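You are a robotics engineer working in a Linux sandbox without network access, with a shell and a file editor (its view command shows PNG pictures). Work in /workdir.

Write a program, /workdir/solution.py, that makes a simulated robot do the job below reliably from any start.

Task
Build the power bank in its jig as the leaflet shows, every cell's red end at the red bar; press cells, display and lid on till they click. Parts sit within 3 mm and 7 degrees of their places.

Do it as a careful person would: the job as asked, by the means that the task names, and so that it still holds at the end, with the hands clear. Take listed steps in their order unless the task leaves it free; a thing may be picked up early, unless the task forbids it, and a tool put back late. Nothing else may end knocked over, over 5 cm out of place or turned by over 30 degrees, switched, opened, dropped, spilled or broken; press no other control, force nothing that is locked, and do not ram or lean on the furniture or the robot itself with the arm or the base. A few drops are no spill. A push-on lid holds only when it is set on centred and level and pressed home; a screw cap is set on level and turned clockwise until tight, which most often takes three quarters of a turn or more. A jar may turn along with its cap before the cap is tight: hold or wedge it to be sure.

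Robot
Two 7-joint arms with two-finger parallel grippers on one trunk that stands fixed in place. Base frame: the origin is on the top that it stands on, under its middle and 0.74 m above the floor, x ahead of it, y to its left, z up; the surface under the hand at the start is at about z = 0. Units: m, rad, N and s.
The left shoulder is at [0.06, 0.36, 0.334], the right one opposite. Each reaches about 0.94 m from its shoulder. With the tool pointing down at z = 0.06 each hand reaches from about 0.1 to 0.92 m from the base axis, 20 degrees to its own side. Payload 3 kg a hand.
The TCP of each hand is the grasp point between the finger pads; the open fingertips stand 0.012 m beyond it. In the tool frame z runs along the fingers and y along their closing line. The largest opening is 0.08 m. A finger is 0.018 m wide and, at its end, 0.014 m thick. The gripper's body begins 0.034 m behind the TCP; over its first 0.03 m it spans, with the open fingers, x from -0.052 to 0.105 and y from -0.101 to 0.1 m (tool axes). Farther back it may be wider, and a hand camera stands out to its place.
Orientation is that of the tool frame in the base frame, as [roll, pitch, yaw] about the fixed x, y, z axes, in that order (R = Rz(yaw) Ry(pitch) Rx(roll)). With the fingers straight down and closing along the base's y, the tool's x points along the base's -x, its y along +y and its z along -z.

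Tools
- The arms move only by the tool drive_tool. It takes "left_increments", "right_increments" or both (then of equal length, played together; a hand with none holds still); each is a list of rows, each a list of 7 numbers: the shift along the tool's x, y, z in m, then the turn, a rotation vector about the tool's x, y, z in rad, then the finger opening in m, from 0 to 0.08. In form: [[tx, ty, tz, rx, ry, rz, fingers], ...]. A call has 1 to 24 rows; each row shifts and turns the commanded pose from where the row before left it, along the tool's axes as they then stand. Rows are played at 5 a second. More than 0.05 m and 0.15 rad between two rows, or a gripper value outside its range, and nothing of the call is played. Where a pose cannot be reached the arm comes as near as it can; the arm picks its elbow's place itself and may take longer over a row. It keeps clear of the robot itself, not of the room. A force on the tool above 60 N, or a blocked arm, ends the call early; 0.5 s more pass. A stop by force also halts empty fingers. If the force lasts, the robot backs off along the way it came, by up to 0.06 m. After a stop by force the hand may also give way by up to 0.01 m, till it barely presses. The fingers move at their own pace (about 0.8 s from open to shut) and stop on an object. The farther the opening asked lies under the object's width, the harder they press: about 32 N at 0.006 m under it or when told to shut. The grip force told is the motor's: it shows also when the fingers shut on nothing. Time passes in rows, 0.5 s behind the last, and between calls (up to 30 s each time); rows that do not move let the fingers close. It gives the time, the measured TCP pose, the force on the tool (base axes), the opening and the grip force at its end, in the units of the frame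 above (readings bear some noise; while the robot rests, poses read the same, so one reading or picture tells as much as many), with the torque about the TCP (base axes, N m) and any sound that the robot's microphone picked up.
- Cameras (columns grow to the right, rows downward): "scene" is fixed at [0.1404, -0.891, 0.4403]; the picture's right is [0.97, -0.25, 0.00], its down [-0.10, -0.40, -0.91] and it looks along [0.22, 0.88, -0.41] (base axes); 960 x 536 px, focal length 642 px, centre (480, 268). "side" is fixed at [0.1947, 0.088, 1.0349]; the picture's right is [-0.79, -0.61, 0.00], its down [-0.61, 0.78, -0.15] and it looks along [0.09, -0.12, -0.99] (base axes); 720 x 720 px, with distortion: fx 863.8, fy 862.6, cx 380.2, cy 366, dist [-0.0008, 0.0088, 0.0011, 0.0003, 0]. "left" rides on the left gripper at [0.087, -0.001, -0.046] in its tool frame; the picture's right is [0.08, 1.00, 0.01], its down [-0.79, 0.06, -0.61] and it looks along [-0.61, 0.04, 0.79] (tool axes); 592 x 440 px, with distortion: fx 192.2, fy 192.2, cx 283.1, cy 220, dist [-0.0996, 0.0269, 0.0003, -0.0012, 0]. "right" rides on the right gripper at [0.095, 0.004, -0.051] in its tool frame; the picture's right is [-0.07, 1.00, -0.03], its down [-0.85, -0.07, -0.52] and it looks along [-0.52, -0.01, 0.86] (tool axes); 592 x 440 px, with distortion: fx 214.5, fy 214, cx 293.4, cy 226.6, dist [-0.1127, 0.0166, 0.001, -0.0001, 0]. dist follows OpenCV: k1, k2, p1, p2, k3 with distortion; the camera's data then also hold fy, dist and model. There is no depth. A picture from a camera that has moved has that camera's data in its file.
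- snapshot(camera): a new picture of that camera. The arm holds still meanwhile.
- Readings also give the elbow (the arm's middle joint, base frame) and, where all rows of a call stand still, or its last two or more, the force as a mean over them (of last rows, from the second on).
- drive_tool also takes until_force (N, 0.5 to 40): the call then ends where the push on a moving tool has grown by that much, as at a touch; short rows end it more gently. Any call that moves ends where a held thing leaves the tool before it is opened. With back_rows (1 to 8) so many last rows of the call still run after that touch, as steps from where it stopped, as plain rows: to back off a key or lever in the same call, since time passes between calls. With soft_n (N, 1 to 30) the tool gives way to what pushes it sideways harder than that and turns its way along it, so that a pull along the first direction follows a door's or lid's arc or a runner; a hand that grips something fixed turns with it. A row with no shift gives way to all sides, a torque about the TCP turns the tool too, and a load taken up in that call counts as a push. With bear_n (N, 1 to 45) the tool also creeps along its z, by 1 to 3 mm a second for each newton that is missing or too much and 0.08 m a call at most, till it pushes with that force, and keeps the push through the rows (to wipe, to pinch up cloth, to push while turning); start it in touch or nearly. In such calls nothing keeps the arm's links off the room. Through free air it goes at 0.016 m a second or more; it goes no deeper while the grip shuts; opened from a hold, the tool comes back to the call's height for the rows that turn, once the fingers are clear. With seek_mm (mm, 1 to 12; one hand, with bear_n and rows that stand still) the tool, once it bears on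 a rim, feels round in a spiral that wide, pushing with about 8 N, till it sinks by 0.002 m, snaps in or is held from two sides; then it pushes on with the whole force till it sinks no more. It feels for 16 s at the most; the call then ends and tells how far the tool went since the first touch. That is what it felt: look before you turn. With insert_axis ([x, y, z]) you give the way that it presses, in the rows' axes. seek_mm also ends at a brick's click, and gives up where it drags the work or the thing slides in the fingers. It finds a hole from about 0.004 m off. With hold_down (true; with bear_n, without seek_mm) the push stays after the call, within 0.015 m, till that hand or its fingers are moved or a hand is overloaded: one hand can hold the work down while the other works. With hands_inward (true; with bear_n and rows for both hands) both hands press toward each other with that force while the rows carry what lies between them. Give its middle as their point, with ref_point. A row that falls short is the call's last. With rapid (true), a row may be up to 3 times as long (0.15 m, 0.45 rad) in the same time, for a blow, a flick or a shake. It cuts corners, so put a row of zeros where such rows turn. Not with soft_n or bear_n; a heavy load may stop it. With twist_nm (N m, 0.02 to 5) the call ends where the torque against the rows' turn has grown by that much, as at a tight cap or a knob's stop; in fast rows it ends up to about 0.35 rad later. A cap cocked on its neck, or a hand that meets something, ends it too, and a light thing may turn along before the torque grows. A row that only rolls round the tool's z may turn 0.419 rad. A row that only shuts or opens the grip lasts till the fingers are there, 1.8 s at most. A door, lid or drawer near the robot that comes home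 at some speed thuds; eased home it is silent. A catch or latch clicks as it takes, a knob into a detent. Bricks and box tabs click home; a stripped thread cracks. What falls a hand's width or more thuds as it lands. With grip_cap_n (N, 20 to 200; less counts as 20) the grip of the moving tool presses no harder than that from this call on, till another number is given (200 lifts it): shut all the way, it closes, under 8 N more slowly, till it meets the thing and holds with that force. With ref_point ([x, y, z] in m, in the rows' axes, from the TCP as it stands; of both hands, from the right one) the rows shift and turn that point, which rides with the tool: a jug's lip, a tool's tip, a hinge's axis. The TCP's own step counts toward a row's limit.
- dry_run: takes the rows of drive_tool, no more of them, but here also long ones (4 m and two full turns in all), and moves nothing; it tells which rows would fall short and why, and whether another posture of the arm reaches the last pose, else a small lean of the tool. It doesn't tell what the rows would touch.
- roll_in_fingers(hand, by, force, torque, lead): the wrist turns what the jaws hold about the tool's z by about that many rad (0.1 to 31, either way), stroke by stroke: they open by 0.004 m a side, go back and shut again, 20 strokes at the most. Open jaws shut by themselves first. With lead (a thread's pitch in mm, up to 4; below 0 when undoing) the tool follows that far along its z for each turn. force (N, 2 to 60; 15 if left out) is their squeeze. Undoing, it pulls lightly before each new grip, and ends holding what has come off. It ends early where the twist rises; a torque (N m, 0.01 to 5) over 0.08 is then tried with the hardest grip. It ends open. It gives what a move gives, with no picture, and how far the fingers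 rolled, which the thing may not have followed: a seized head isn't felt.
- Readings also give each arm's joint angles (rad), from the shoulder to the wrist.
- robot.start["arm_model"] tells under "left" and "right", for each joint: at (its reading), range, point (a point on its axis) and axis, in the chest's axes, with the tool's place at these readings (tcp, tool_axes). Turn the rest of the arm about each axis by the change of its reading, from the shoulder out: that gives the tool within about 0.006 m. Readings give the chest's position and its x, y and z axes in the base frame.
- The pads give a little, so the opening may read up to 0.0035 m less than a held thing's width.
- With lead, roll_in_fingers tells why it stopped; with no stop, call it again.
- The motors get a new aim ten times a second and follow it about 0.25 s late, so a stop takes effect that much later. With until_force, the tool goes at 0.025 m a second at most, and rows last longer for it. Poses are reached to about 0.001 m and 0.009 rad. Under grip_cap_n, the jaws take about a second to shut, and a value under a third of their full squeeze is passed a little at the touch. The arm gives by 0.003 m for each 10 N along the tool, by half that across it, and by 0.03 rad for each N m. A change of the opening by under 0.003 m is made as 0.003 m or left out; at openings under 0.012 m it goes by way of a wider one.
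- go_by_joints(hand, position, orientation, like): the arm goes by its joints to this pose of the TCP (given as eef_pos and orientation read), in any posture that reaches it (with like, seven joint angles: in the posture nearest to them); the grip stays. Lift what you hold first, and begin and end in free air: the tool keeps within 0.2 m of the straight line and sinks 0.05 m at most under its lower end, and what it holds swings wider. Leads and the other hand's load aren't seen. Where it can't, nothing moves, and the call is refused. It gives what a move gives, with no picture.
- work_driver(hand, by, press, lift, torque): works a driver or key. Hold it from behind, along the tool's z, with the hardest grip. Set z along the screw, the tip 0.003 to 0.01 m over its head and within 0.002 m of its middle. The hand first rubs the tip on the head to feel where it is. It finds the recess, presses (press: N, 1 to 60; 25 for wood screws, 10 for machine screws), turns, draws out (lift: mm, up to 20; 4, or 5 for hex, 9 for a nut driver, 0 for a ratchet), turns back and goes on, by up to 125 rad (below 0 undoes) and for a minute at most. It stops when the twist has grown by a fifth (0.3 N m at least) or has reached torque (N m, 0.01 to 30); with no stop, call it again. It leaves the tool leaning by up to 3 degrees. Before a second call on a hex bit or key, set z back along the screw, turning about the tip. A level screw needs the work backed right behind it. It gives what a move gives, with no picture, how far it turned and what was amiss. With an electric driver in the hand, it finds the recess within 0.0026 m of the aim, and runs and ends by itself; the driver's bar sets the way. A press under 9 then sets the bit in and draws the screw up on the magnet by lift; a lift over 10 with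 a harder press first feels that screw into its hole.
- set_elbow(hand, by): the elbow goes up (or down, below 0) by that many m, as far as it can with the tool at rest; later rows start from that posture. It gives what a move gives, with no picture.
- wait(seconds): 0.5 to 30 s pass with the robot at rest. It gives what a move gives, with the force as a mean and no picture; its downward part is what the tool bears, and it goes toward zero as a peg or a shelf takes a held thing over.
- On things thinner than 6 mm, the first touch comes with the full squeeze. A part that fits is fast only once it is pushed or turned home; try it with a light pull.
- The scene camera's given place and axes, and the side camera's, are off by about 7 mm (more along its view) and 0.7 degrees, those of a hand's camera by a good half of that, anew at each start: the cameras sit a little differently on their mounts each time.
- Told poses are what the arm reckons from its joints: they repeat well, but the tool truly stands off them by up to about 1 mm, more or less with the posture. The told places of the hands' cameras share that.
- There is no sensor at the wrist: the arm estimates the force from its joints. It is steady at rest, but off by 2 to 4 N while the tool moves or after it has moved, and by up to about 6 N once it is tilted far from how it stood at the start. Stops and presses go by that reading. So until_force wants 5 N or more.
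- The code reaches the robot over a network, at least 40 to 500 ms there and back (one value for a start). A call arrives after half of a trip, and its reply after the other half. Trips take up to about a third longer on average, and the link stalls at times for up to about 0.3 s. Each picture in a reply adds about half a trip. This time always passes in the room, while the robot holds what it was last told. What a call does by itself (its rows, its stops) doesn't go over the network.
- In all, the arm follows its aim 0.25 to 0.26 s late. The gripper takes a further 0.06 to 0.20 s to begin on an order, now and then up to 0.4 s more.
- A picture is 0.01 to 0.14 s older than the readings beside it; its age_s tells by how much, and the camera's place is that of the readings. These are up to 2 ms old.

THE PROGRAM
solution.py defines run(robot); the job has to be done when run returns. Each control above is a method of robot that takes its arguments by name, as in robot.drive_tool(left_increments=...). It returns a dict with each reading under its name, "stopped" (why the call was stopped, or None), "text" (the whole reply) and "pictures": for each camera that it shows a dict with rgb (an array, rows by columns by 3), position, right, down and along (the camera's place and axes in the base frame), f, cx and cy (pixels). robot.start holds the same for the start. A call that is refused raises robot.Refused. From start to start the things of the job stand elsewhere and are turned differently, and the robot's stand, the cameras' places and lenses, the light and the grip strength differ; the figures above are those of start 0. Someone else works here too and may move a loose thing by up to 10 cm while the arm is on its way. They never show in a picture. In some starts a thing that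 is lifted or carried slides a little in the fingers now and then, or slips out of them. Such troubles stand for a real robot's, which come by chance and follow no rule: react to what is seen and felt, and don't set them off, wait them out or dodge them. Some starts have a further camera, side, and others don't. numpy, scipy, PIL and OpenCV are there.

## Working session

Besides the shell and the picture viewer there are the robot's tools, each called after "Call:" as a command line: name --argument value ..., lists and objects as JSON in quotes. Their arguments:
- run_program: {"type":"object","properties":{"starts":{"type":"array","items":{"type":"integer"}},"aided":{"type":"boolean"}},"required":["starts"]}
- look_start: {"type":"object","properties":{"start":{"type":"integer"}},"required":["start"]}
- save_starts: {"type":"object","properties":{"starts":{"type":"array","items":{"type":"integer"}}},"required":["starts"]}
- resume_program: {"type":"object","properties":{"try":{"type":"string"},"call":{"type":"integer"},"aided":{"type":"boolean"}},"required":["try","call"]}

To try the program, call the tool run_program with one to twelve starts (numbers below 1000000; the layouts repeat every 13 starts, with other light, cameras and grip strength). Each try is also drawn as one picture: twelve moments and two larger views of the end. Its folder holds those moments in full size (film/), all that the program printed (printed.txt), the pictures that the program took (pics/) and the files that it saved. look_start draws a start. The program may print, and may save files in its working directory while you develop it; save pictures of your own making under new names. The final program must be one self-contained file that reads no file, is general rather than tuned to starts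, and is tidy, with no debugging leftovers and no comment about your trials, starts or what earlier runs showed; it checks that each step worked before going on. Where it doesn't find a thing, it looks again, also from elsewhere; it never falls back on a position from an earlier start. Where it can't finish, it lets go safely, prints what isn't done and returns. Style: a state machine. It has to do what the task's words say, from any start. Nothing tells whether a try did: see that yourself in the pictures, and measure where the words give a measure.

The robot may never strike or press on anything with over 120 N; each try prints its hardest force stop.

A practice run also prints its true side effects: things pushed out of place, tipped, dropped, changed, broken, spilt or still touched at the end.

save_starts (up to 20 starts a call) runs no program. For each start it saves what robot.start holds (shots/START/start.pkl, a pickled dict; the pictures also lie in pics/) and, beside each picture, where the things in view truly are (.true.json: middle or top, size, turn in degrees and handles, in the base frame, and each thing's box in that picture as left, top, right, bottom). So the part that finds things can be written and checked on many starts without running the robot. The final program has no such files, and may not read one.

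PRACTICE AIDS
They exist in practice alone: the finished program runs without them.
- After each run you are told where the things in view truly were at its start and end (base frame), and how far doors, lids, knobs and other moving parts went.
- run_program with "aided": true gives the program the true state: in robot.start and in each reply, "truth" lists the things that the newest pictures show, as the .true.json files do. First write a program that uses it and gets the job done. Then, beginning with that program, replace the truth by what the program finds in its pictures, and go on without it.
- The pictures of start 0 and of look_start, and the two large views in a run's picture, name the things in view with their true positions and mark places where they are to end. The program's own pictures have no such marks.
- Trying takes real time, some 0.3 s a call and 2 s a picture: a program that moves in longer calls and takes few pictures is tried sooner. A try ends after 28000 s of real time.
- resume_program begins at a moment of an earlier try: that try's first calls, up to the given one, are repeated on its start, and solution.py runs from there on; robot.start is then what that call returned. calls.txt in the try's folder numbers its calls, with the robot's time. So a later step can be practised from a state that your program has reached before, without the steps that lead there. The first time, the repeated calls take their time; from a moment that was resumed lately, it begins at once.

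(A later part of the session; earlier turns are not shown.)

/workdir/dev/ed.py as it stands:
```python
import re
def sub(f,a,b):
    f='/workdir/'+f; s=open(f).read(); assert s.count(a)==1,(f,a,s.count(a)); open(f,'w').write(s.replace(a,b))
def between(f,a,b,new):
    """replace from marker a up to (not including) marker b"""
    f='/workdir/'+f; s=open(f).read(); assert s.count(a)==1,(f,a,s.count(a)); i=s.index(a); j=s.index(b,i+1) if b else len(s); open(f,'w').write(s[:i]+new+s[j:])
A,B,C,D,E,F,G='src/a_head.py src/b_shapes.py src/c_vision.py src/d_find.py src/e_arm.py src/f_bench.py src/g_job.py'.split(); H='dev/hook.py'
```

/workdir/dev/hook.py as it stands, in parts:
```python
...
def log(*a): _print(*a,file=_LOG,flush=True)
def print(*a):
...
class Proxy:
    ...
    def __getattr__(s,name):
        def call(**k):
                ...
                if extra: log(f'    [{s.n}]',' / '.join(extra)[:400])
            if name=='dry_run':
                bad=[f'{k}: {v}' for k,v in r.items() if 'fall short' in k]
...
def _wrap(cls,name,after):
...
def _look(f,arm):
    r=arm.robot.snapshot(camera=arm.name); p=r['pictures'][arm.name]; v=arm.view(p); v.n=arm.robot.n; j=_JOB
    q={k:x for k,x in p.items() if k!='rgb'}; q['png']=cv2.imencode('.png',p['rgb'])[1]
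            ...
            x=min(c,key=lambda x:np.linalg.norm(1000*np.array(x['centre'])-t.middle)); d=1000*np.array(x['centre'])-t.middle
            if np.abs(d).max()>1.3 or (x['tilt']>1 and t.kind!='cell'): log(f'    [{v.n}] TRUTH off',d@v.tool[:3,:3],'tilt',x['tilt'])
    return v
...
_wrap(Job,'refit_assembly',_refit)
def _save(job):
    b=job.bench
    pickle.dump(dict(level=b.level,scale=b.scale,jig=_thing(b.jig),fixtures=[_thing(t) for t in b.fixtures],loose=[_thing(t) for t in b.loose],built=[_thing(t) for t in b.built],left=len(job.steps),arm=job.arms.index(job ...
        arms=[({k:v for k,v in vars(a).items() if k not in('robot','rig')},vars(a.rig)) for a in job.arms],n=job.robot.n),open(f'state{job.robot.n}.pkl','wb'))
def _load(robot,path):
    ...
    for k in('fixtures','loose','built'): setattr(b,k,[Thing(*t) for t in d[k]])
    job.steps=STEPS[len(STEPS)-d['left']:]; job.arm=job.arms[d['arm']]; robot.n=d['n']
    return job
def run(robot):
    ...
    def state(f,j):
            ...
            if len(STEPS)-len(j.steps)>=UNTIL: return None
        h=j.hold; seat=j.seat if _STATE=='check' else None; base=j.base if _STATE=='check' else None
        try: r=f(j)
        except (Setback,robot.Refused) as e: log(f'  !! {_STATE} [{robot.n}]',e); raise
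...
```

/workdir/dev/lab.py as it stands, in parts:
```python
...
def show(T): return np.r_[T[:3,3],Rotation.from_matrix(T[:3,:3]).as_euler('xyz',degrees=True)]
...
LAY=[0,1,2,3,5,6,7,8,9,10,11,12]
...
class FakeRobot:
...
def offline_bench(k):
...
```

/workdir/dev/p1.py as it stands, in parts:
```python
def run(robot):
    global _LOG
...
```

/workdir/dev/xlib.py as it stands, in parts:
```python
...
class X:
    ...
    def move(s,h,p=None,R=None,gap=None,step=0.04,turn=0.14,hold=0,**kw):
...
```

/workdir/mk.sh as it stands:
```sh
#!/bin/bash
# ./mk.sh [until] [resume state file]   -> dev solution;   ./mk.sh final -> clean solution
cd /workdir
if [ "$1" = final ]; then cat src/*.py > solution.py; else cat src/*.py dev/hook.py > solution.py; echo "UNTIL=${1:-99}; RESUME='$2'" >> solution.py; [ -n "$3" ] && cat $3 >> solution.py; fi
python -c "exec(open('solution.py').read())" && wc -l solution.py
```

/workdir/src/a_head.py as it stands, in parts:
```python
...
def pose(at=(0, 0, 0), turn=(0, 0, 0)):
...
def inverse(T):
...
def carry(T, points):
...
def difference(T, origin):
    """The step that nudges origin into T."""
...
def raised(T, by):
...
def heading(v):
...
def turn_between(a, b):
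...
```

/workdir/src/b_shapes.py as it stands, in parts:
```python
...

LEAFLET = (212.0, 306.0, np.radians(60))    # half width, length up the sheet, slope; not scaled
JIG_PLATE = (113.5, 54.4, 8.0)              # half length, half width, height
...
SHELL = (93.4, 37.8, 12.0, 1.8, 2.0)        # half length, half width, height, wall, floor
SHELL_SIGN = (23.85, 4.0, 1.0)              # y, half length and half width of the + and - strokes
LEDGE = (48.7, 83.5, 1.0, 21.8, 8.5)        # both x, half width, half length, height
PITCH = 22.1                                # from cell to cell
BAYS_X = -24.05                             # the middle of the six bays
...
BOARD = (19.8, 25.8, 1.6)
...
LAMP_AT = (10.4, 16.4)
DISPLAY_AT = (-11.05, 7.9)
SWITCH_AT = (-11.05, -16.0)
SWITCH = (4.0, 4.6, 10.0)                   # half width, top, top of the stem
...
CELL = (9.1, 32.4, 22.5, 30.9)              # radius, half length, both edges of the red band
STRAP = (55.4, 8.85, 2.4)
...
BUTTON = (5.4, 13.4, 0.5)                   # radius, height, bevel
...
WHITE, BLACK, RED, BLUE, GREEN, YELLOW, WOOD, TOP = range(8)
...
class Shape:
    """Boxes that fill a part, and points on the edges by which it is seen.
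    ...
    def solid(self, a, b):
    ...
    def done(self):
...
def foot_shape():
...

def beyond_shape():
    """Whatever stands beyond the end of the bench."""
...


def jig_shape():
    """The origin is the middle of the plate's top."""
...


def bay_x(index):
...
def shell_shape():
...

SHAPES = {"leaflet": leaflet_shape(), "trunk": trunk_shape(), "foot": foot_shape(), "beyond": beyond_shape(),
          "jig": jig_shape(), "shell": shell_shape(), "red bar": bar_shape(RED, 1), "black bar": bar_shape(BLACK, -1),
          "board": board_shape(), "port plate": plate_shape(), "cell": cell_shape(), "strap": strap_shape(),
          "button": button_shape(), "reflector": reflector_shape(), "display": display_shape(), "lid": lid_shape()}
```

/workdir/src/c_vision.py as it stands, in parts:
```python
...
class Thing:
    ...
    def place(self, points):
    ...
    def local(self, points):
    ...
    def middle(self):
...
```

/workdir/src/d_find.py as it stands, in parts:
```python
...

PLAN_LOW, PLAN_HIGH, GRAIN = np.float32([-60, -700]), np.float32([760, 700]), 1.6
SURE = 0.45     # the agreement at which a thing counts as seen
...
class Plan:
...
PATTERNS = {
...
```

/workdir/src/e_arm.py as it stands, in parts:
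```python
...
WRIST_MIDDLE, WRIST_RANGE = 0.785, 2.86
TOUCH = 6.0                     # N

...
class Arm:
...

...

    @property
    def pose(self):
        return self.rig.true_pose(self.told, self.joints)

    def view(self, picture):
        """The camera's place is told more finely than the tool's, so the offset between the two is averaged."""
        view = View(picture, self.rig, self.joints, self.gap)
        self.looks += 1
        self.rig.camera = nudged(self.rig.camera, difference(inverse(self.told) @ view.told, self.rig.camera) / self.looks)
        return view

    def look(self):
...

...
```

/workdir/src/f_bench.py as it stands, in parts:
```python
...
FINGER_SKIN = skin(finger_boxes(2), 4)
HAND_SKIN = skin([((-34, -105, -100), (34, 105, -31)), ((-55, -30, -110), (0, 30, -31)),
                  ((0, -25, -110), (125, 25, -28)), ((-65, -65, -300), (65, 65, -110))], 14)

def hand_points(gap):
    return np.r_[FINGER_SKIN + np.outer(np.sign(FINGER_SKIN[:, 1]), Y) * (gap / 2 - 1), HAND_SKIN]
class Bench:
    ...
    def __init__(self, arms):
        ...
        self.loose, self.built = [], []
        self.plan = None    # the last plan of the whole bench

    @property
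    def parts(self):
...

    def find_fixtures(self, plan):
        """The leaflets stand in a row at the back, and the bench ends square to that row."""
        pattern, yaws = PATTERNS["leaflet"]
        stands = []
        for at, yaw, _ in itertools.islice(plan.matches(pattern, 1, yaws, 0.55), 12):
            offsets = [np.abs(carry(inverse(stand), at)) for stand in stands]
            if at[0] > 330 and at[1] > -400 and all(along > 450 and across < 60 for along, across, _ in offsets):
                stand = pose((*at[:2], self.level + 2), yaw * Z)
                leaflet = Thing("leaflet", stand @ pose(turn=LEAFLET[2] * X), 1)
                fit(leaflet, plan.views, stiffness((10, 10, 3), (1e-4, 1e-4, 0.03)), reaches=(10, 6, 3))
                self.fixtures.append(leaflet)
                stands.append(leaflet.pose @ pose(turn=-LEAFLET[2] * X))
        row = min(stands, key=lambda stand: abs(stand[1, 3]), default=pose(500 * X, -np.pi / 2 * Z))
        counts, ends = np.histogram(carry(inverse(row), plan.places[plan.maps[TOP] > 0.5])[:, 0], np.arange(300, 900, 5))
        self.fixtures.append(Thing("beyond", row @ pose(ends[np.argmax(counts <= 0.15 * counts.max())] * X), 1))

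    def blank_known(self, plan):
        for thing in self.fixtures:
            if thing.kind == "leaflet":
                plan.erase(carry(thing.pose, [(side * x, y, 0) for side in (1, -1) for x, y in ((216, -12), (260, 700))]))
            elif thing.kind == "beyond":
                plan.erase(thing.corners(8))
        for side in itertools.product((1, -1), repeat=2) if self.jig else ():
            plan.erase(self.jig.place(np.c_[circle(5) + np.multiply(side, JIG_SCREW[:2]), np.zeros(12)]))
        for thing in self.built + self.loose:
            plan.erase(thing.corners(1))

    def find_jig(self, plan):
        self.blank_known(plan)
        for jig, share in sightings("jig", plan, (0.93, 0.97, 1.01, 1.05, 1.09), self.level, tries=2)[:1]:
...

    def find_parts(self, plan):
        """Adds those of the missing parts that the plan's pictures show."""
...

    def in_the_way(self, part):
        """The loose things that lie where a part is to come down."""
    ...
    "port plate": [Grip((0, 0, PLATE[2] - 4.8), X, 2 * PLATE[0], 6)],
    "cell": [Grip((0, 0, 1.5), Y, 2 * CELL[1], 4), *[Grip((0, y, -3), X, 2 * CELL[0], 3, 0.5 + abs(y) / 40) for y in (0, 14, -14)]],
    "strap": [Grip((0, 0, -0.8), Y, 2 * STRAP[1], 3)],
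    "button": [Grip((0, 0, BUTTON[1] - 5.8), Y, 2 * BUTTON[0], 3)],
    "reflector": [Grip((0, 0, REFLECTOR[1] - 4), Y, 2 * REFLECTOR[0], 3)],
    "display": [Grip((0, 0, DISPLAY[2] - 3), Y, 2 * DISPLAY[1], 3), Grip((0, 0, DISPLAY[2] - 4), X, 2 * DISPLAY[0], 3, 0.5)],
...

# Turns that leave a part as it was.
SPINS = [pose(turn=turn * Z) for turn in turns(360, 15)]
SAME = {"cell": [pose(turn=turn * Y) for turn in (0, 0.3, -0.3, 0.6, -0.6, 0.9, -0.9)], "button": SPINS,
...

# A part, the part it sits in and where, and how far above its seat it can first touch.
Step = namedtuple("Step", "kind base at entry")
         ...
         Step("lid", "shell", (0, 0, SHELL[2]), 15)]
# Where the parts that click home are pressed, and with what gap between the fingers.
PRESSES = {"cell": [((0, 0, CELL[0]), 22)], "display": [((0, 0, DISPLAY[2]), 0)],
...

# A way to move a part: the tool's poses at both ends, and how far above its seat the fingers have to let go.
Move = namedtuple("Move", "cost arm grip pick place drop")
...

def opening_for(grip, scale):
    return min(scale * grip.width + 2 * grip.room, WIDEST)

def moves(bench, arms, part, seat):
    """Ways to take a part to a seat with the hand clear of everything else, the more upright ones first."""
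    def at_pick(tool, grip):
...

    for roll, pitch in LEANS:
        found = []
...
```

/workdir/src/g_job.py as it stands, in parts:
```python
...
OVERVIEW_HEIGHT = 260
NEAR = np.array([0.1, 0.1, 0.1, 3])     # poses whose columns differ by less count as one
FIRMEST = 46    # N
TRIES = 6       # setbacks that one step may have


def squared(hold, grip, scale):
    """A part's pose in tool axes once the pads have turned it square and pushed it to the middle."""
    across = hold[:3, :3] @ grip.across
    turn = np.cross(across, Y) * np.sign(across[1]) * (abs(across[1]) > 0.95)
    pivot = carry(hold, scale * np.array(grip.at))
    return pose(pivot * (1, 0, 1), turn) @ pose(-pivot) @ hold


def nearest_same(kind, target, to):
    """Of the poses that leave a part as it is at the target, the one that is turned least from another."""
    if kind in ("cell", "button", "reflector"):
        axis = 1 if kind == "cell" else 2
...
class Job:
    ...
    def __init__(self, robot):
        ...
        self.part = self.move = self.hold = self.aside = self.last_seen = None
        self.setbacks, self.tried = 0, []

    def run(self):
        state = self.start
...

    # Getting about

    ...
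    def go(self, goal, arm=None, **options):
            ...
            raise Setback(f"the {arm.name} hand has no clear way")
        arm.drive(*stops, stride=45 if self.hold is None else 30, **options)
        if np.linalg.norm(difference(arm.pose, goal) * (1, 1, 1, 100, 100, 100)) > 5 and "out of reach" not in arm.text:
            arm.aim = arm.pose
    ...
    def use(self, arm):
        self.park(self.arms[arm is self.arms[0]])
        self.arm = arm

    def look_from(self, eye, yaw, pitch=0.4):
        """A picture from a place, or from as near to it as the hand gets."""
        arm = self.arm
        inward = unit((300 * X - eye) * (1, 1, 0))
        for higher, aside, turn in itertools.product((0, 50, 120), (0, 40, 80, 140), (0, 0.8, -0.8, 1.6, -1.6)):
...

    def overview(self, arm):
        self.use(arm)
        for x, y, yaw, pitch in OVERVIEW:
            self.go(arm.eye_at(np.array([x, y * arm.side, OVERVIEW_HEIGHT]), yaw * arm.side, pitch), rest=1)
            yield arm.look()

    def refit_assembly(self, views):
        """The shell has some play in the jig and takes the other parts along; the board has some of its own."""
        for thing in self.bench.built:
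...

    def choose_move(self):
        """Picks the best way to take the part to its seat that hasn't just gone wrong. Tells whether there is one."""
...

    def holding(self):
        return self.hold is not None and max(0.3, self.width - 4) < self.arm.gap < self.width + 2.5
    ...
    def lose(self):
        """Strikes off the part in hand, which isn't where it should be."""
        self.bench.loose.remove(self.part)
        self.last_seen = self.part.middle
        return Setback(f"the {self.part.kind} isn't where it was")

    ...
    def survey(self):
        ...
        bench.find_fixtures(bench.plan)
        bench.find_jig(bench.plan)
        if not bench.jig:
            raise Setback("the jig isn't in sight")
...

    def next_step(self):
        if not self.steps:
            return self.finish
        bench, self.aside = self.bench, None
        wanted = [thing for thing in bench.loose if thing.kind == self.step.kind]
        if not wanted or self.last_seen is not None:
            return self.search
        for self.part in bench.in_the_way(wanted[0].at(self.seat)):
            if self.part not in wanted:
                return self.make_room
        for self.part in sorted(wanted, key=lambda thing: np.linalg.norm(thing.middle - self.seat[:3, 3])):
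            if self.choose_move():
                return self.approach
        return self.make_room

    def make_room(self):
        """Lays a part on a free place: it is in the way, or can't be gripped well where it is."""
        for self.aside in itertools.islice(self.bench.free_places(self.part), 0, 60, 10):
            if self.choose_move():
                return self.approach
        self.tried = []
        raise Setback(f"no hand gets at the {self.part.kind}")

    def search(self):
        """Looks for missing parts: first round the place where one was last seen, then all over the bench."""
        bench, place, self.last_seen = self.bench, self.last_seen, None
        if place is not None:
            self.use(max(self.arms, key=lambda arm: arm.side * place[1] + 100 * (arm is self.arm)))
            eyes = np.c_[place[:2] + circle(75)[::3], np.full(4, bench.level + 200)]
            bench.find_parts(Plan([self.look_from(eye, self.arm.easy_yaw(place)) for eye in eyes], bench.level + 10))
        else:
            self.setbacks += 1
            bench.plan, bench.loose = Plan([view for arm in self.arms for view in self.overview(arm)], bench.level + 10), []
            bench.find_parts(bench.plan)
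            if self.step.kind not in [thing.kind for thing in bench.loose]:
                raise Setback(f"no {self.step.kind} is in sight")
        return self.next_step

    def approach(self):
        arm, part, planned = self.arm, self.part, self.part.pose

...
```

View /workdir/v/a.png

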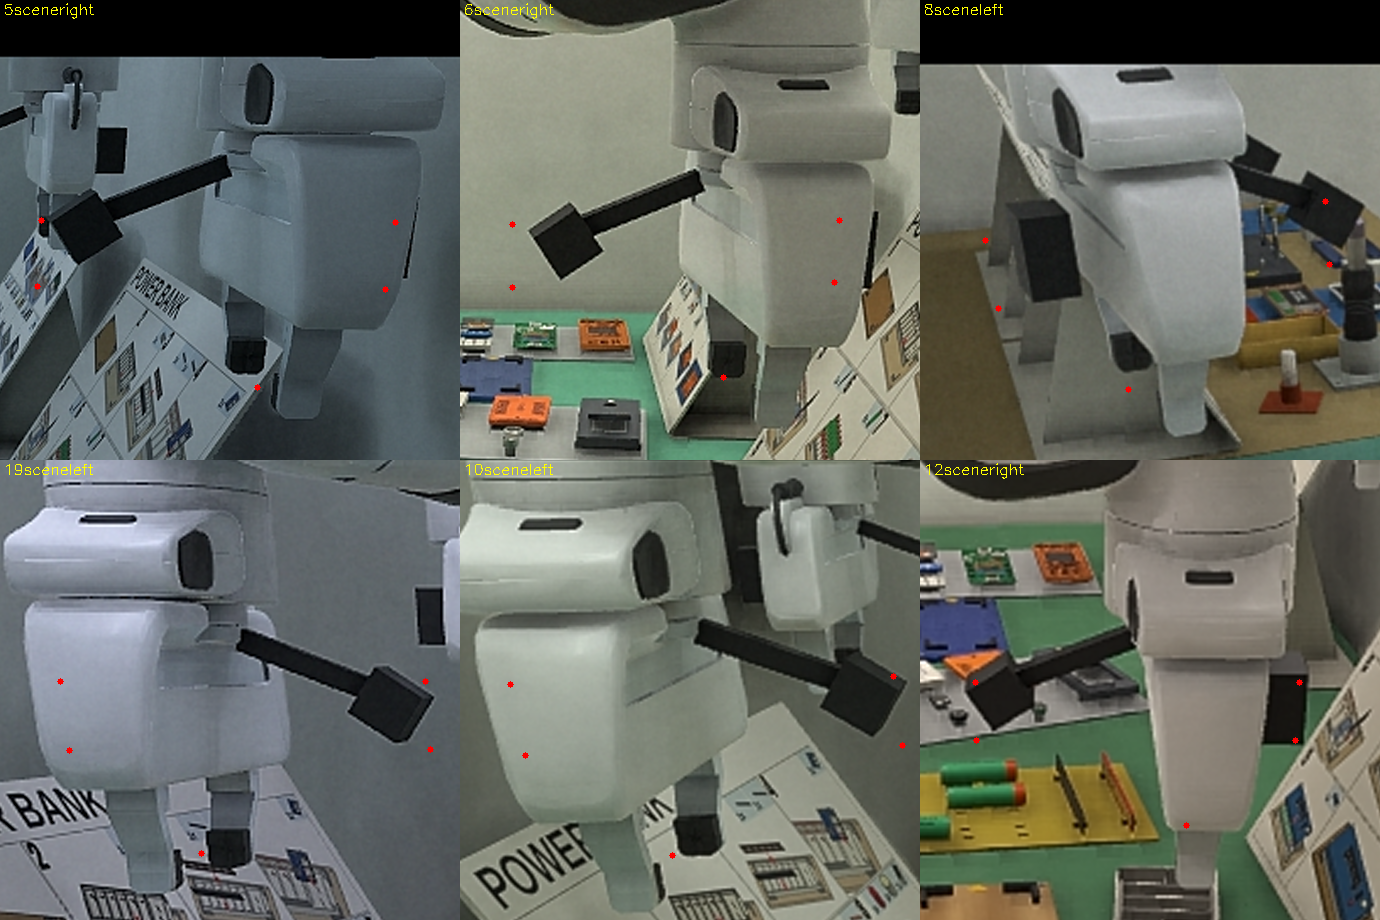

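```bash
cd /workdir
cd dev; python - <<'E'
exec(open('lab.py').read())
C=np.array([Arm(FakeRobot(k),h).rig.camera[:3,3] for k in range(20) for h in('left','right')]); print(C.min(0),C.max(0),C.mean(0))
E
sed -n '/step 11 strap/,$p' ../runs/013_start11/log.txt | grep -v ' dry \|sight' | cut -c1-150
```

```text
[ 83.6   -6.47 -52.6 ] [ 94.99   6.11 -45.23] [ 88.93  -0.09 -49.14]
== step 11 strap call 595 t 833
    home 2 [ 0.08 -0.13  0.18  4.2  -3.36 -0.08]
  approach right grip 18 at 0 cost 0.6 drop 0.7 [ 303. -204.   15.] [-0.    0.08  1.6 ] [0.  0.  1.6]
    [610] feel [ 0.13  0.07 -0.49] z 14.84 F [ 1.5 -0.3  1.3] gap 24.50
  grasp gap-width -1.17 hold [  0.39  -0.09 -10.91  -0.    -0.21   0.05]
    [616] TRUTH off [ 0.5   0.13 -1.34] tilt 1
  bring hold change [-0.15 -0.01 -0.    0.    0.    0.12]
    home 1 [-0.26  0.12 -0.65  0.65 -1.99 -0.32]
    [618] TRUTH off [ 0.37  0.31 -1.44] tilt 1
    [619] feel [0.44 0.12 0.49] z 33.76 F [0.3 0.5 0. ] gap 16.30
    base [625, 628] [ 0.44 -0.37  0.  ] 0.75 [ 0.09 -0.48 -0.03] 0.75
    verdict [0.71 0.64] [-0.12 -0.29 -0.52  0.01 -0.01  0.16]
== step 12 display call 628 t 868
    home 2 [-0.25 -0.04 -0.    2.14  4.83 -0.81]
  approach right grip 26 at 0 cost 0.4 drop 1.6 [ 362. -353.   13.] [0.   0.   1.05] [0.   0.   1.61]
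    [641] feel [-0.16  0.66 -0.15] z 12.43 F [0.7 1.4 2. ] gap 31.20
  grasp gap-width -1.11 hold [  0.29   0.   -19.01  -0.    -0.04   0.03]
  bring hold change [-0.01  0.   -0.   -0.   -0.    0.05]
    home 4 [-0.   -0.38  0.27  0.55 -1.02 -4.69]
    [653] feel [0.29 0.22 0.35] z 32.61 F [1.1 0.6 2.7] gap 24.30
    [660] heard: snap
    [660] feel [0.51 0.83 5.17] z 34.71 F [1.5 1.  2.3] gap 0.00
    [661] feel [0.8  0.38 1.9 ] z 34.11 F [1.  1.7 6.2] gap 0.00
    [662] feel [0.9  0.78 4.  ] z 33.71 F [-0.4  1.4 13.6] gap 0.00
    base [666, 669] [0.13 0.34 0.1 ] 0.66 [ 0.03 -0.2  -0.45] 0.63
    verdict [0.59 0.98] [-0.32 -0.23  0.4   0.06 -0.02  0.07]
== step 13 reflector call 669 t 914
    home 2 [ 0.05  0.47  0.3  -0.21 -0.04 -3.98]
  approach left grip 15 at 0 cost 1.2 drop 0.0 [164.  23.  13.] [-0.22  0.13 -2.09] [-0.25 -0.01 -1.54]
    [685] feel [ 0.23 -0.42  0.3 ] z 13.09 F [0.9 1.1 0.4] gap 22.00
  grasp gap-width -1.61 hold [ -1.74  -0.   -19.46  12.18  -7.62 121.68]
  bring hold change [-0.01 -0.02  0.   -0.   -0.    0.01]
    home 1 [ 0.17  0.16 -0.3  -0.24  2.08  1.24]
    [694] feel [ 0.17 -0.14  0.77] z 31.71 F [-2.3  2.2  0.4] gap 13.00
    base [700, 703] [ 0.2   0.15 -0.15] 0.97 [-0.2   0.6  -0.52] 0.73
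    verdict [0.49 0.87] [-0.4  -0.19 -0.11  0.01 -0.17  0.  ]
== step 14 button call 703 t 949
    home 2 [ 0.32  0.1  -0.08  5.61 -2.34 -0.82]
  approach right grip 11 at 0 cost 0.4 drop 0.0 [ 323. -317.   13.] [ 0. -0. -0.] [0.   0.   1.07]
    [718] feel [0.2  0.31 0.14] z 13.15 F [-0.3 -1.2  2.6] gap 17.00
  grasp gap-width -2.16 hold [  0.15  -0.11 -19.69   0.    -0.01  -0.  ]
  bring hold change [-0.02  0.   -0.   -0.   -0.   -0.  ]
    home 2 [-0.27 -0.06  0.53 -4.49  0.7   0.11]
    [728] feel [ 0.52 -0.06 -0.24] z 34.08 F [0.5 1.1 4.4] gap 8.50
    base [734, 737] [-0.02  0.22 -0.17] 0.51 [ 0.17 -0.63 -0.38] 0.66
    verdict [0.4  0.93] [ 0.07  0.39  0.01  0.01  0.02 -0.  ]
== step 15 lid call 737 t 987
    home 2 [-0.09 -0.22 -0.28 -1.71 -4.68  0.65]
  approach right grip 14 at 0 cost 1.1 drop 0.0 [ 453. -202.   34.] [0.25 0.01 1.6 ] [0.25 0.01 1.6 ]
    [750] feel [0.22 0.82 0.01] z 34.28 F [-0.2  0.3 -0.7] gap 25.50
  grasp gap-width -0.43 hold [  -3.69    0.14  -29.75   -0.    -14.58 -179.77]
  bring hold change [-0.13 -0.04  0.   -0.    0.    0.11]
    home 3 [0.13 0.09 0.25 3.4  0.29 0.12]
    [761] feel [0.03 0.4  0.97] z 44.20 F [0.1 1.6 1. ] gap 13.00
    [768] feel [0.04 0.72 5.98] z 55.56 F [1.7 1.6 0.7] gap 0.00
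    [769] feel [0.16 0.89 2.4 ] z 55.46 F [0.9 0.7 5.6] gap 0.00
    [770] feel [0.16 0.99 4.9 ] z 55.46 F [-0.4  0.5 13. ] gap 0.00
    [771] feel [0.16 1.09 7.3 ] z 55.36 F [-1.6 -1.1 18.7] gap 0.00
    [772] feel [0.26 1.19 9.7 ] z 55.26 F [-3.2 -3.6 26.8] gap 0.00
    [773] feel [ 0.26  1.29 12.1 ] z 55.16 F [-4.2 -5.5 32.2] gap 0.00
    [774] heard: snap
    [774] feel [-0.34  1.69 13.4 ] z 53.96 F [-8.2 -5.1 34.6] gap 0.00
    [775] feel [-0.34  1.69 15.9 ] z 53.96 F [-10.8  -9.4  45. ] gap 0.00
    base [779, 782] [-0. -0.  0.] 0.0 [0. 0. 0.] 0.0
    verdict [0.78 0.8 ] [-0.6  -0.04 -0.26 -0.15  0.04 -0.14]
== step 16  call 782 t 1045
  finish -> None
END left 0 calls 784 t 1046 {'drive_tool': 675, 'dry_run': 55, 'snapshot': 152, 'bad': 19}
```

```bash
cd /workdir && cp -r src dev/src_013 && python - <<'E'
exec(open('dev/ed.py').read())
# ---- shapes
sub(B,"LEDGE = (48.7, 83.5, 1.0, 21.8, 8.5) ","LEDGE = (48.7, 83.5, 1.0, 21.8, 8.8) ")
between(B,"def beyond_shape():","def jig_shape",'''def neighbours_shape():
    """The work places next door. The origin is where the row of leaflets meets the bench's right end."""
    s = Shape(0)
    s.solid((0, -900, 0), (900, 400, 300))
    s.solid((-1500, -340, 0), (-WORK_PLACE - 20, 0, 30))
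    s.solid((-1500, -25, 0), (-WORK_PLACE - 80, 400, 300))
    return s.done()


''')
sub(B,'''"foot": foot_shape(), "beyond": beyond_shape(),
          "jig": jig_shape(), "shell": shell_shape(), "red bar"''','''"foot": foot_shape(),
          "neighbours": neighbours_shape(), "jig": jig_shape(), "shell": shell_shape(),
          "red bar"''')
sub(B,"LEAFLET = (212.0","WORK_PLACE = 915.0                          # its width along the bench; not scaled\nLEAFLET = (212.0")
sub(D,"np.float32([-60, -700])","np.float32([10, -700])")
# ---- bench
between(F,"HAND_SKIN = ","def hand_points",'''HAND_SKIN = skin([((-26, -103, -65), (26, 103, -33)), ((-34, -105, -140), (34, 105, -65)),
                  ((-52, -28, -80), (0, 28, -34)), ((0, -12, -95), (80, 12, -50)), ((66, -23, -75), (114, 23, -31)),
                  ((-48, -48, -170), (48, 48, -105)), ((-65, -65, -300), (65, 65, -170))], 14)


''')
sub(F,'''        self.plan = None    # the last plan of the whole bench
''','''        self.plan = None    # the last plan of the whole bench
        self.doubted = []   # things that a close look didn't bear out
''')
between(F,"    def find_fixtures(self, plan):","    def find_jig",'''    def find_fixtures(self, plan):
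        """The leaflet stands at the back, and the bench ends square to it."""
        pattern, yaws = PATTERNS["leaflet"]
        for at, yaw, _ in plan.matches(pattern, 1, yaws, 0.45):
            if at[0] > 330 and abs(at[1]) < 330:
                leaflet = Thing("leaflet", pose((*at[:2], self.level + 2), yaw * Z) @ pose(turn=LEAFLET[2] * X), 1)
                fit(leaflet, plan.views, stiffness((10, 10, 3), (1e-4, 1e-4, 0.03)), reaches=(10, 6, 3))
                row = leaflet.pose @ pose(turn=-LEAFLET[2] * X)
                along = carry(inverse(row), plan.places[plan.maps[TOP] > 0.5])[:, 0]
                counts, ends = np.histogram(along, np.arange(300, 900, 5))
                end = ends[np.argmax(counts <= 0.15 * counts.max())]
                self.fixtures[3:] = [leaflet, Thing("neighbours", row @ pose(end * X), 1)]
                return
        raise Setback("the leaflet isn't in sight")

    def blank_known(self, plan):
        leaflet, neighbours = self.fixtures[3:]
        plan.erase(leaflet.place([(side * x, y, 0) for side in (1, -1) for x, y in ((216, -12), (260, 700))]))
        plan.erase(neighbours.place([(x, y, 0) for x in (-8, 900) for y in (-900, 900)]))
        plan.erase(neighbours.place([(x, y, 0) for x in (-WORK_PLACE, -2000) for y in (-900, 900)]), (WHITE, BLACK, BLUE))
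        for post in self.fixtures[:3]:
            plan.erase(post.place(np.c_[circle(80), np.zeros(12)]))
        for side in itertools.product((1, -1), repeat=2) if self.jig else ():
            corner = [(x * side[0], y * side[1], 0) for x, y in ((96, 44), (96, 55), (114, 55), (114, 36), (100, 36))]
            plan.erase(self.jig.place(corner), (WHITE,))
        for thing in self.built + self.loose:
            plan.erase(thing.corners(1))

''')
between(F,"    def find_parts(self, plan):","    def in_the_way",'''    def credible(self, thing):
        strikes = sum(old.kind == thing.kind and np.linalg.norm(old.middle - thing.middle) < 12 for old in self.doubted)
        own = thing.kind == "cell" or self.fixtures[-1].local(thing.middle)[0] > -WORK_PLACE
        return own and strikes < 2 and thing.corners()[:, 2].min() > self.level - 4

    def find_parts(self, plan):
        """Adds those of the missing parts that the plan's pictures show."""
        for kind in filter(self.missing, KIT):
            self.blank_known(plan)
            level = self.level + (7 if kind in ("board", "strap") else 4)
            for thing, share in sightings(kind, plan, (self.scale,), level, self.parts, self.missing(kind) + 5):
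                thing.pose = levelled(thing)
                if self.missing(kind) and share > SURE and self.credible(thing):
                    self.loose.append(thing)

''')
sub(F,'''    "cell": [Grip((0, 0, 1.5), Y, 2 * CELL[1], 4), *[Grip((0, y, -3), X, 2 * CELL[0], 3, 0.5 + abs(y) / 40) for y in (0, 14, -14)]],
    "strap": [Grip((0, 0, -0.8), Y, 2 * STRAP[1], 3)],
    "button": [Grip((0, 0, BUTTON[1] - 5.8), Y, 2 * BUTTON[0], 3)],
''','''    "cell": [Grip((0, 0, z), Y, 2 * CELL[1], 4, z / 6) for z in (1.5, 4)]
            + [Grip((0, y, -3), X, 2 * CELL[0], 3, 1.2 + abs(y) / 40) for y in (0, 14, -14)],
    "strap": [Grip((x, 0, z), Y, 2 * STRAP[1], 3, abs(x) / 40 + z + 0.8) for x in (0, 20, -20) for z in (-0.8, 0.9)],
    "button": [Grip((0, 0, BUTTON[1] - depth), Y, 2 * BUTTON[0], 3, 5.8 - depth) for depth in (5.8, 4.2)],
''')
between(F,"LEANS = ","\n# Turns that",'''# About the tool's x and y.
LEANS = [(0, 0), (0, 0.25), (0, 0.5), (0.12, 0), (0, 0.75), (0.2, 0), (0.28, 0), (0.35, 0), (0.42, 0), (0, 0.92)]
STABLE = ("lid", "shell", "cell", "display", "reflector", "button")     # these may be laid on the bare top
''')
between(F,"# A part, the part it sits in","# Where the parts that click",'''# A part, the part it sits in and where, how far above its seat it can first touch, and how far above it may end.
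Step = namedtuple("Step", "kind base at entry slack")
STEPS = [Step("shell", "jig", (0, 0, 0), 7, 2.5),
         Step("red bar", "shell", (BAYS_X, 34.1, SHELL[4]), 11, 2.2),
         Step("black bar", "shell", (BAYS_X, -34.1, SHELL[4]), 11, 2.2),
         Step("board", "shell", (66.5, 0, LEDGE[4]), 6, 2.3),
         Step("port plate", "shell", (90.2, 0, SHELL[4]), 11, 2.2),
         *[Step("cell", "shell", (bay_x(bay), 0, SHELL[4] + CELL[0]), 17, 2.0) for bay in range(6)],
         Step("strap", "shell", (BAYS_X, 0, SHELL[4] + 2 * CELL[0]), 3, 1.5),
         Step("display", "board", (*DISPLAY_AT, BOARD[2]), 3, 1.5),
         Step("reflector", "board", (*LAMP_AT, BOARD[2]), 3, 1.7),
         Step("button", "board", (*SWITCH_AT, SWITCH[1]), 6, 2.2),
         Step("lid", "shell", (0, 0, SHELL[2]), 15, 2.8)]
''')
between(F,"# A way to move a part:","def opening_for",'''# A way to move a part: the tool's poses at both ends, the part's pose in the tool's axes,
# and how far above its seat the fingers have to let go.
Move = namedtuple("Move", "cost arm grip pick place hold drop")


def tool_in(grip, scale, flip, roll, pitch):
    """The tool's pose in the axes of the gripped part. The more it leans, the nearer to their corner the pads grip."""
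    pivot = pose(scale * np.array(grip.at) + 3 * Z)
    pivot[:3, :3] = np.c_[np.cross(Z, flip * grip.across), flip * grip.across, -Z]
    return pivot @ pose(turn=(roll, pitch, 0)) @ pose((6 * pitch, 0, 3 - TIP))


''')
sub(F,'''def moves(bench, arms, part, seat):
''','''def moves(bench, arms, part, seat, steepest=0.8):
''')
between(F,"    for roll, pitch in LEANS:",None,'''    for rank, (roll, pitch) in enumerate(LEANS):
        found = []
        for grip, flip, sign in itertools.product(GRIPS[part.kind], (1, -1), (1, -1) if roll or pitch else (1,)):
            picks = options(part.pose, tool_in(grip, part.scale, flip, sign * roll, sign * pitch), grip, at_pick)
            if any(picks.values()) and pitch <= steepest:
                square = tool_in(grip, part.scale, flip, 0, sign * pitch)
                places = options(seat, square, grip, at_seat)
                for arm in arms:
                    cost = rank + grip.cost + max(0, -arm.side * part.middle[1]) / 150
                    found += [Move(cost + first + second, arm, grip, pick, place, inverse(square), drop)
                              for first, pick, _ in picks[arm][:6] for second, place, drop in places[arm][:1]]
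        yield from sorted(found, key=lambda move: move.cost)[:10]
''')
E
cd dev && cat > t9.py <<'E'
exec(open('lab.py').read())
g=GRIPS['button'][1]
for p in(0,.25,.5,.92,-.25):
    T=tool_in(g,.955,1,0,p); print(p,carry(T,[(-9,0,12),(9,0,12),(-52,0,-34)]).ravel())
def plan_all(k):
    b,arms=offline_bench(k); out=[]
    for st in STEPS:
        base=next(t for t in b.parts if t.kind==st.base); seat=base.pose@pose(b.scale*np.array(st.at)); W=[t for t in b.loose if t.kind==st.kind]
        if not W: out.append(st.kind+':MISSING'); continue
        for x in b.in_the_way(W[0].at(seat)):
            if x not in W: out.append(x.kind+':inway'); x.pose=pose((330,-450,x.pose[2,3]-15))
        M=[(next(moves(b,arms,t,seat),None),t) for t in W]; m,t=min(M,key=lambda e:e[0].cost if e[0] else 99)
        if m is None:
            free=pose((330,np.clip(t.middle[1],-250,250),b.level+40),heading(t.pose[:3,0])*Z); m=next(moves(b,arms,t,free,1),None)
            out.append(f'{st.kind}:'+(f'stage {m.cost:.1f}' if m else f'NONE {t.middle.round()}'))
        elif m.cost>2: out.append(f'{st.kind}:{m.cost:.1f}')
        b.loose.remove(t); t.pose=seat; b.built.append(t)
    print(k,out)
for k in LAY: plan_all(k)
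E
rm ../runs/005*/bench.pkl; time python t9.py
```

```text
Still running in the background as job /tmp/bash_jobs.1000/7a6682acaccc (pid 4254).
```

```bash
cd /workdir && python - <<'E'
exec(open('dev/ed.py').read())
between(G,"NEAR = np.array","def nearest_same",'''NEAR = np.array([0.1, 0.1, 0.1, 3])     # poses whose columns differ by less count as one
# Where a part is tried in its seat, one place after another.
PECKS = [(0, 0), (0, -0.7), (0, 0.7), (0.7, 0), (-0.7, 0), (0.7, -0.7), (-0.7, 0.7), (0.7, 0.7), (-0.7, -0.7),
         (0, -1.6), (0, 1.6), (1.6, 0), (-1.6, 0)]
FIRMEST = 47    # N
PATIENCE = 22   # fresh starts and setbacks that one step may take


def squared(hold, grip, scale):
    """A part's pose in tool axes once the pads have turned it square and pushed it to the middle."""
    across = hold[:3, :3] @ grip.across
    pivot = carry(hold, scale * np.array(grip.at) + 3 * Z)
    return pose(pivot * (1, 0, 1), turn_between(across, np.sign(across[1]) * Y)) @ pose(-pivot) @ hold


''')
between(G,"        self.setbacks, self.tried = 0, []\n\n    def run","    # Getting about",'''        self.effort = self.pecks = self.presses = 0
        self.felt_home = False
        self.tried, self.looked_under = [], []

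    def run(self):
        state = self.start
        while state:
            try:
                state = state()
            except (Setback, self.robot.Refused) as trouble:
                print(f"Setback: {trouble}")
                self.effort += 1
                last = state in (self.give_up, self.finish)
                state = None if last else self.recover if self.effort < PATIENCE else self.give_up

''')
sub(G,'''        arm.drive(*stops, stride=45 if self.hold is None else 30, **options)
''','''        slow = raised(goal, np.clip(self.bench.level + 65 - goal[2, 3], 0, 30))
        arm.drive(*stops[:-1], slow, *arm.between(slow, [goal], 8), stride=45 if self.hold is None else 30, **options)
''')
sub(G,'''        self.arm = arm

    def look_from''','''        self.arm = arm
        if arm.twisted:
            self.go(tool_pose((400, 280 * arm.side, 330)))
            arm.untwist()

    def look_from''')
between(G,"    def overview(self, arm):","    def refit_assembly",'''    def overview(self, arm):
        """Pictures of the arm's half of the bench, from other places at each new attempt."""
        self.use(arm)
        shift = np.r_[circle(30)[5 * self.effort % 12], -40] if self.bench.jig else 0
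        return [self.look_from(np.array([x, y * arm.side, OVERVIEW_HEIGHT]) + shift, yaw * arm.side, pitch)
                for x, y, yaw, pitch in OVERVIEW]

''')
between(G,"    def choose_move(self):","    def holding",'''    def off_seat(self, part):
        """How far a part's corners are from their places, sideways and upward."""
        off = part.corners() - part.at(nearest_same(part.kind, self.seat, part.pose)).corners()
        return np.linalg.norm(off[:, :2], axis=1).max(), off[:, 2].max()

    def in_seat(self, part):
        sideways, upward = self.off_seat(part)
        return sideways < 2.5 and upward < (9 if part.kind == "cell" else 3.5 if part.kind in PRESSES else 2.2)

    def moves(self, part):
        return moves(self.bench, self.arms, part, self.seat, 0.8 if self.aside is None else 1)

    def choose_move(self):
        """Picks the best way to take the part to its seat that hasn't just gone wrong. Tells whether there is one."""
        for move in self.moves(self.part):
            if not any(move.arm is old.arm and np.allclose(move.pick / NEAR, old.pick / NEAR, atol=1) for old in self.tried):
                self.use(move.arm)
                onward = move.pick, raised(move.pick, 55), raised(move.place, 40), move.place
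                if self.way(move.arm, backed(move.pick, 15), then=onward):
                    self.move = move
                    self.tried.append(move)
                    return True
        return False

    def measure_hold(self):
        """Looks at the part in the fingers. A slide along them or a turn on the pads counts only where it is plain."""
        if not self.holding():
            raise Setback(f"the {self.part.kind} isn't in the fingers")
        view = self.arm.look()
        steady, slid = (self.part.at(view.tool @ self.hold) for _ in range(2))
        fit(steady, [view], stiffness((1, 0.3, 0.01), (1e-4, 1e-4, 0.01), view.tool[:3, :3]), reaches=(2, 1.5, 1.5))
        fit(slid, [view], stiffness((2, 0.3, 2), (1e-4, 0.06, 0.01), view.tool[:3, :3]), reaches=(7, 4, 2, 1.5))
        plain = agreement(slid, [view])[0] > agreement(steady, [view])[0] + 0.15
        self.part.pose = (slid if plain else steady).pose
        self.hold = inverse(view.tool) @ self.part.pose

''')
sub(G,'''        self.bench.loose.remove(self.part)
        self.last_seen = self.part.middle
''','''        self.bench.loose.remove(self.part)
        self.last_seen, self.tried = self.part.middle, []
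''')
sub(G,'''        bench.find_jig(bench.plan)
''','''        bench.loose = []
        bench.find_jig(bench.plan)
''')
between(G,"    def next_step(self):","def run(robot):",'''    def next_step(self):
        bench, self.aside, self.felt_home = self.bench, None, False
        self.effort += 1
        if not self.steps or self.effort > PATIENCE:
            return self.give_up if self.steps else self.finish
        wanted = [thing for thing in bench.loose if thing.kind == self.step.kind]
        if not wanted or self.last_seen is not None:
            return self.search
        for self.part in filter(self.in_seat, wanted):
            if self.presses < 2:
                return self.check
        for self.part in bench.in_the_way(wanted[0].at(self.seat)):
            if self.part not in wanted:
                return self.make_room
            wanted = [self.part]
        for self.part in sorted(wanted, key=lambda thing: next((move.cost for move in self.moves(thing)), 99)):
            if self.choose_move():
                return self.approach
        return self.make_room

    def make_room(self):
        """Lays a part that is in the way or hard to grip on a free place; failing that, a thing that crowds it."""
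        wanted = self.part
        gaps = {thing: thing.distances(wanted.corners()).min() for thing in self.bench.loose if thing.kind in STABLE}
        for self.part in sorted(gaps, key=lambda thing: (thing is not wanted, gaps[thing])):
            places = self.bench.free_places(self.part) if gaps[self.part] < 35 else ()
            for self.aside in itertools.islice(places, 0, 30, 12):
                if self.choose_move():
                    return self.approach
        self.tried, self.presses = [], 0
        raise Setback(f"no hand gets at the {wanted.kind}")

    def search(self):
        """Looks for a missing part: where it was last seen, then all over the bench, then under what may cover it."""
        bench, place, self.last_seen = self.bench, self.last_seen, None
        if place is not None:
            self.use(max(self.arms, key=lambda arm: arm.side * place[1] + 100 * (arm is self.arm)))
            eyes = np.c_[place[:2] + circle(75)[::3], np.full(4, bench.level + 200)]
            bench.find_parts(Plan([self.look_from(eye, self.arm.easy_yaw(place)) for eye in eyes], bench.level + 10))
            return self.next_step
        bench.plan = Plan([view for arm in self.arms for view in self.overview(arm)], bench.level + 10)
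        bench.loose = [thing for thing in bench.loose if agreement(thing, bench.plan.views, bench.parts)[0] > 0.25]
        bench.find_parts(bench.plan)
        if any(thing.kind == self.step.kind for thing in bench.loose):
            return self.next_step
        for self.part in bench.loose:
            if self.part.kind == "lid" and self.part not in self.looked_under:
                self.looked_under.append(self.part)
                self.last_seen = self.part.middle
                return self.make_room
        raise Setback(f"no {self.step.kind} is in sight")

    def approach(self):
        arm, part, planned = self.arm, self.part, self.part.pose

        def confirmed_pick(span):
            expected = part.at(part.pose)
            if not self.sight(part, views, span):
                self.bench.doubted.append(expected)
                raise self.lose()
            return nearest_same(part.kind, part.pose, planned) @ inverse(planned) @ self.move.pick

        views = self.look_round(part.middle, arm.coordinates(self.move.pick)[6])
        back = part.scale * (part.shape.high[2] - self.move.grip.at[2]) + 4
        self.go(backed(confirmed_pick(4), back + 3), opening=opening_for(self.move.grip, part.scale), rest=2)
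        views.append(arm.look())
        self.move = self.move._replace(pick=confirmed_pick(1))
        arm.home_in(backed(self.move.pick, back), [TIP * Z], 0.8)
        return self.grasp

    def grasp(self):
        arm, part, move = self.arm, self.part, self.move
        arm.feel(move.pick, stride=3, until_force=TOUCH + 2)
        if np.linalg.norm(difference(arm.pose, move.pick)[:3]) > 2:
            raise Setback(f"the fingers met something beside the {part.kind}")
        arm.drive(opening=0, rest=2)
        tool = arm.look().tool
        self.hold = squared(nearest_same(part.kind, inverse(tool) @ part.pose, move.hold), move.grip, part.scale)
        if not self.holding():
            raise Setback(f"the fingers didn't close on the {part.kind}")
        arm.drive(raised(arm.aim, 16), stride=4)
        arm.clicked, self.pecks, self.presses = False, 0, 0
        return self.bring

    def bring(self):
        self.go(raised(self.seated_tool, self.step.entry + 15 if self.aside is None else 12), rest=1)
        self.measure_hold()
        return self.insert if self.aside is None else self.lay_aside

    def lay_aside(self):
        self.arm.drive(raised(self.seated_tool, 6), stride=5)
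        self.arm.feel(raised(self.seated_tool, -2), stride=1, until_force=TOUCH)
        self.let_go()
        return self.next_step

    def insert(self):
        """Lowers the part till it touches. If that is too soon, it is lifted and tried a little to one side."""
        arm, part, step = self.arm, self.part, self.step
        tool = pose(self.seat[:3, :2] @ PECKS[self.pecks % len(PECKS)]) @ raised(self.seated_tool, self.move.drop)
        over = raised(tool, max(step.entry * part.scale - self.move.drop, 0) + 1.5)
        arm.home_in(over, part.at(self.hold).corners(), 0.4)
        for force in (TOUCH, 2 * TOUCH):
            arm.feel(raised(arm.aim, tool[2, 3] - force / TOUCH - arm.aim[2, 3]), stride=1.5, rest=1, until_force=force)
            left = arm.pose[2, 3] - tool[2, 3]
            if left < step.slack:
                self.let_go()
                part.pose, self.felt_home = nearest_same(part.kind, self.seat, part.pose), part.kind not in PRESSES
                return self.check if self.felt_home else self.press
            if left > 0.4 * (over[2, 3] - tool[2, 3]):
                break
        arm.drive(raised(arm.aim, over[2, 3] - arm.aim[2, 3]), stride=3)
        self.pecks += 1
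        if self.pecks % 5 == 0:
            raise Setback(f"the {part.kind} doesn't go in")
        return self.bring

    def press(self):
        arm, part = self.arm, self.part
        self.presses += 1
        for at, gap in PRESSES[part.kind]:
            tool = min((tool_pose(carry(self.seat, part.scale * np.array(at)) + TIP * Z, heading(way * self.seat[:3, 0]))
                        for way in (1, -1)), key=lambda tool: abs(arm.coordinates(tool)[6] - self.yaw) + 9 * (arm.strain(tool) > 1))
            arm.drive(opening=gap, rest=1)
            self.go(raised(tool, 14))
            arm.feel(raised(tool, -4), stride=2, until_force=TOUCH)
            rests_well = self.in_seat(part.at(raised(self.seat, arm.pose[2, 3] - tool[2, 3] - 1)))
            for _ in range(16 * rests_well):
                clicked = arm.clicked
                arm.drive(raised(arm.aim, -2.5), stride=1.3)
                if clicked and arm.force[2] > 10 or arm.force[2] > FIRMEST:
                    break
            left = arm.pose[2, 3] - tool[2, 3]
            arm.drive(raised(tool, 9), raised(tool, 25), stride=7)
            if left < (1.3 if arm.clicked else 0.5 if self.presses > 1 else -np.inf):
                self.felt_home = left > -2.5
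                return self.check
        raise Setback(f"the {part.kind} doesn't click home")

    def check(self):
        """Sees whether the part sits in its place. One that was felt to go home needs less proof."""
        part, bench = self.part, self.bench
        views = self.look_round((self.seat[:3, 3] + bench.jig.middle) / 2, self.yaw)
        self.refit_assembly(views)
        part.pose = seat = nearest_same(part.kind, self.seat, part.pose)
        fit(part, views, stiffness((0.5, 0.5, 0.3), (0.01, 0.01, 0.01)), others=bench.parts, reaches=(2, 1.5, 1.5))
        if agreement(part, views, bench.parts)[0] < (0.15 if self.felt_home else 0.55):
            part.pose = raised(seat, 3)
            if not self.sight(part, views, 6):
                raise self.lose()
        if not self.in_seat(part):
            raise Setback(f"the {part.kind} sits askew")
        if part.kind in PRESSES and not self.felt_home:
            return self.press if self.presses < 2 else self.next_step
        has_play = part.kind in ("shell", "board")
        part.pose = pose((*part.pose[:2, 3], seat[2, 3]), heading(part.pose[:3, 0]) * Z) if has_play else seat
        bench.loose.remove(part)
        bench.built.append(part)
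        self.steps.pop(0)
        self.effort, self.presses, self.tried = 0, 0, []
        return self.next_step

    def recover(self):
        """Gets clear after a setback and finds the state to go on from."""
        arm = self.arm
        if self.hold is not None and not self.holding():
            self.let_go()
            if self.aside is None and self.off_seat(self.part)[0] < 8:
                return self.check
            self.lose()
        arm.drive(raised(arm.aim, 20), stride=5)
        if self.hold is None:
            return self.next_step if self.bench.loose or self.bench.built else self.survey
        if self.aside is None:
            self.refit_assembly(self.look_round(self.bench.jig.middle, self.yaw))
        return self.bring

    def give_up(self):
        print("Not done:", ", ".join(step.kind for step in self.steps))
        if self.holding():
            for self.aside in itertools.islice(self.bench.free_places(self.part), 8):
                if self.way(self.arm, raised(self.seated_tool, 12)):
                    self.go(raised(self.seated_tool, 12))
                    break
            self.arm.feel(raised(self.arm.aim, self.bench.level + TIP - self.arm.aim[2, 3]), stride=1.5, until_force=TOUCH)
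            self.let_go()
        return self.finish

    def finish(self):
        self.park(self.arm)


''')
sub(E,'''    def view(self, picture):''','''    @property
    def twisted(self):
        return np.abs(self.joints[[0, 2]]).max() > 1.6

    def untwist(self):
        """Brings the elbow back to the top, with the tool where it is."""
        self.read(self.robot.go_by_joints(hand=self.name, position=(self.told[:3, 3] / 1000).tolist(), like=PLAIN_POSTURE,
                                          orientation=Rotation.from_matrix(self.told[:3, :3]).as_euler("xyz").tolist()))
        self.aim = self.told

    def view(self, picture):''')
sub(E,"TOUCH = 6.0","PLAIN_POSTURE = [0, 0, 0, 2.4, 0, 0.8, 0]\nTOUCH = 6.0")
# hook
sub(H,"            if np.abs(d).max()>1.3 or (x['tilt']>1 and t.kind!='cell'): log(f'    [{v.n}] TRUTH off',d@v.tool[:3,:3],'tilt',x['tilt'])","            if np.abs(d).max()>1.6 or (x['tilt']>1 and t.kind!='cell'): log(f'    [{v.n}] TRUTH off',d@v.tool[:3,:3],'tilt',x['tilt'])")
sub(H,"        h=j.hold; seat=j.seat if _STATE=='check' else None; base=j.base if _STATE=='check' else None\n","        h=j.hold\n")
sub(H,"def _save(job):","""def _inseat(f,j,part):
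    r=f(j,part)
    if _STATE=='check': log('    verdict',r,np.array(j.off_seat(part)),'felt',j.felt_home,f'share {agreement(part,_LAST[-2:],j.bench.parts)[0]:.2f}')
    return r
_wrap(Job,'in_seat',_inseat); _LAST=[]
def _save(job):""")
sub(H,"v.n=arm.robot.n; j=_JOB","v.n=arm.robot.n; j=_JOB; _LAST[:]=_LAST[-3:]+[v]")
sub(H,"            if name=='dry_run':","            if name=='go_by_joints': log(f'    [{s.n}] untwist')\n            if name=='dry_run':")
sub(H,"n=job.robot.n),open(","n=job.robot.n,top=b.plan.maps[TOP].astype(np.float16)),open(")
sub(H,"    job.steps=STEPS[","    b.plan=Plan([],b.level+10); b.plan.maps[TOP]=d['top'].astype(np.float32)\n    job.steps=STEPS[")
E
./mk.sh; cat /tmp/bash_jobs.1000/7a6682acaccc/std*
```

```text
1929 solution.py
```

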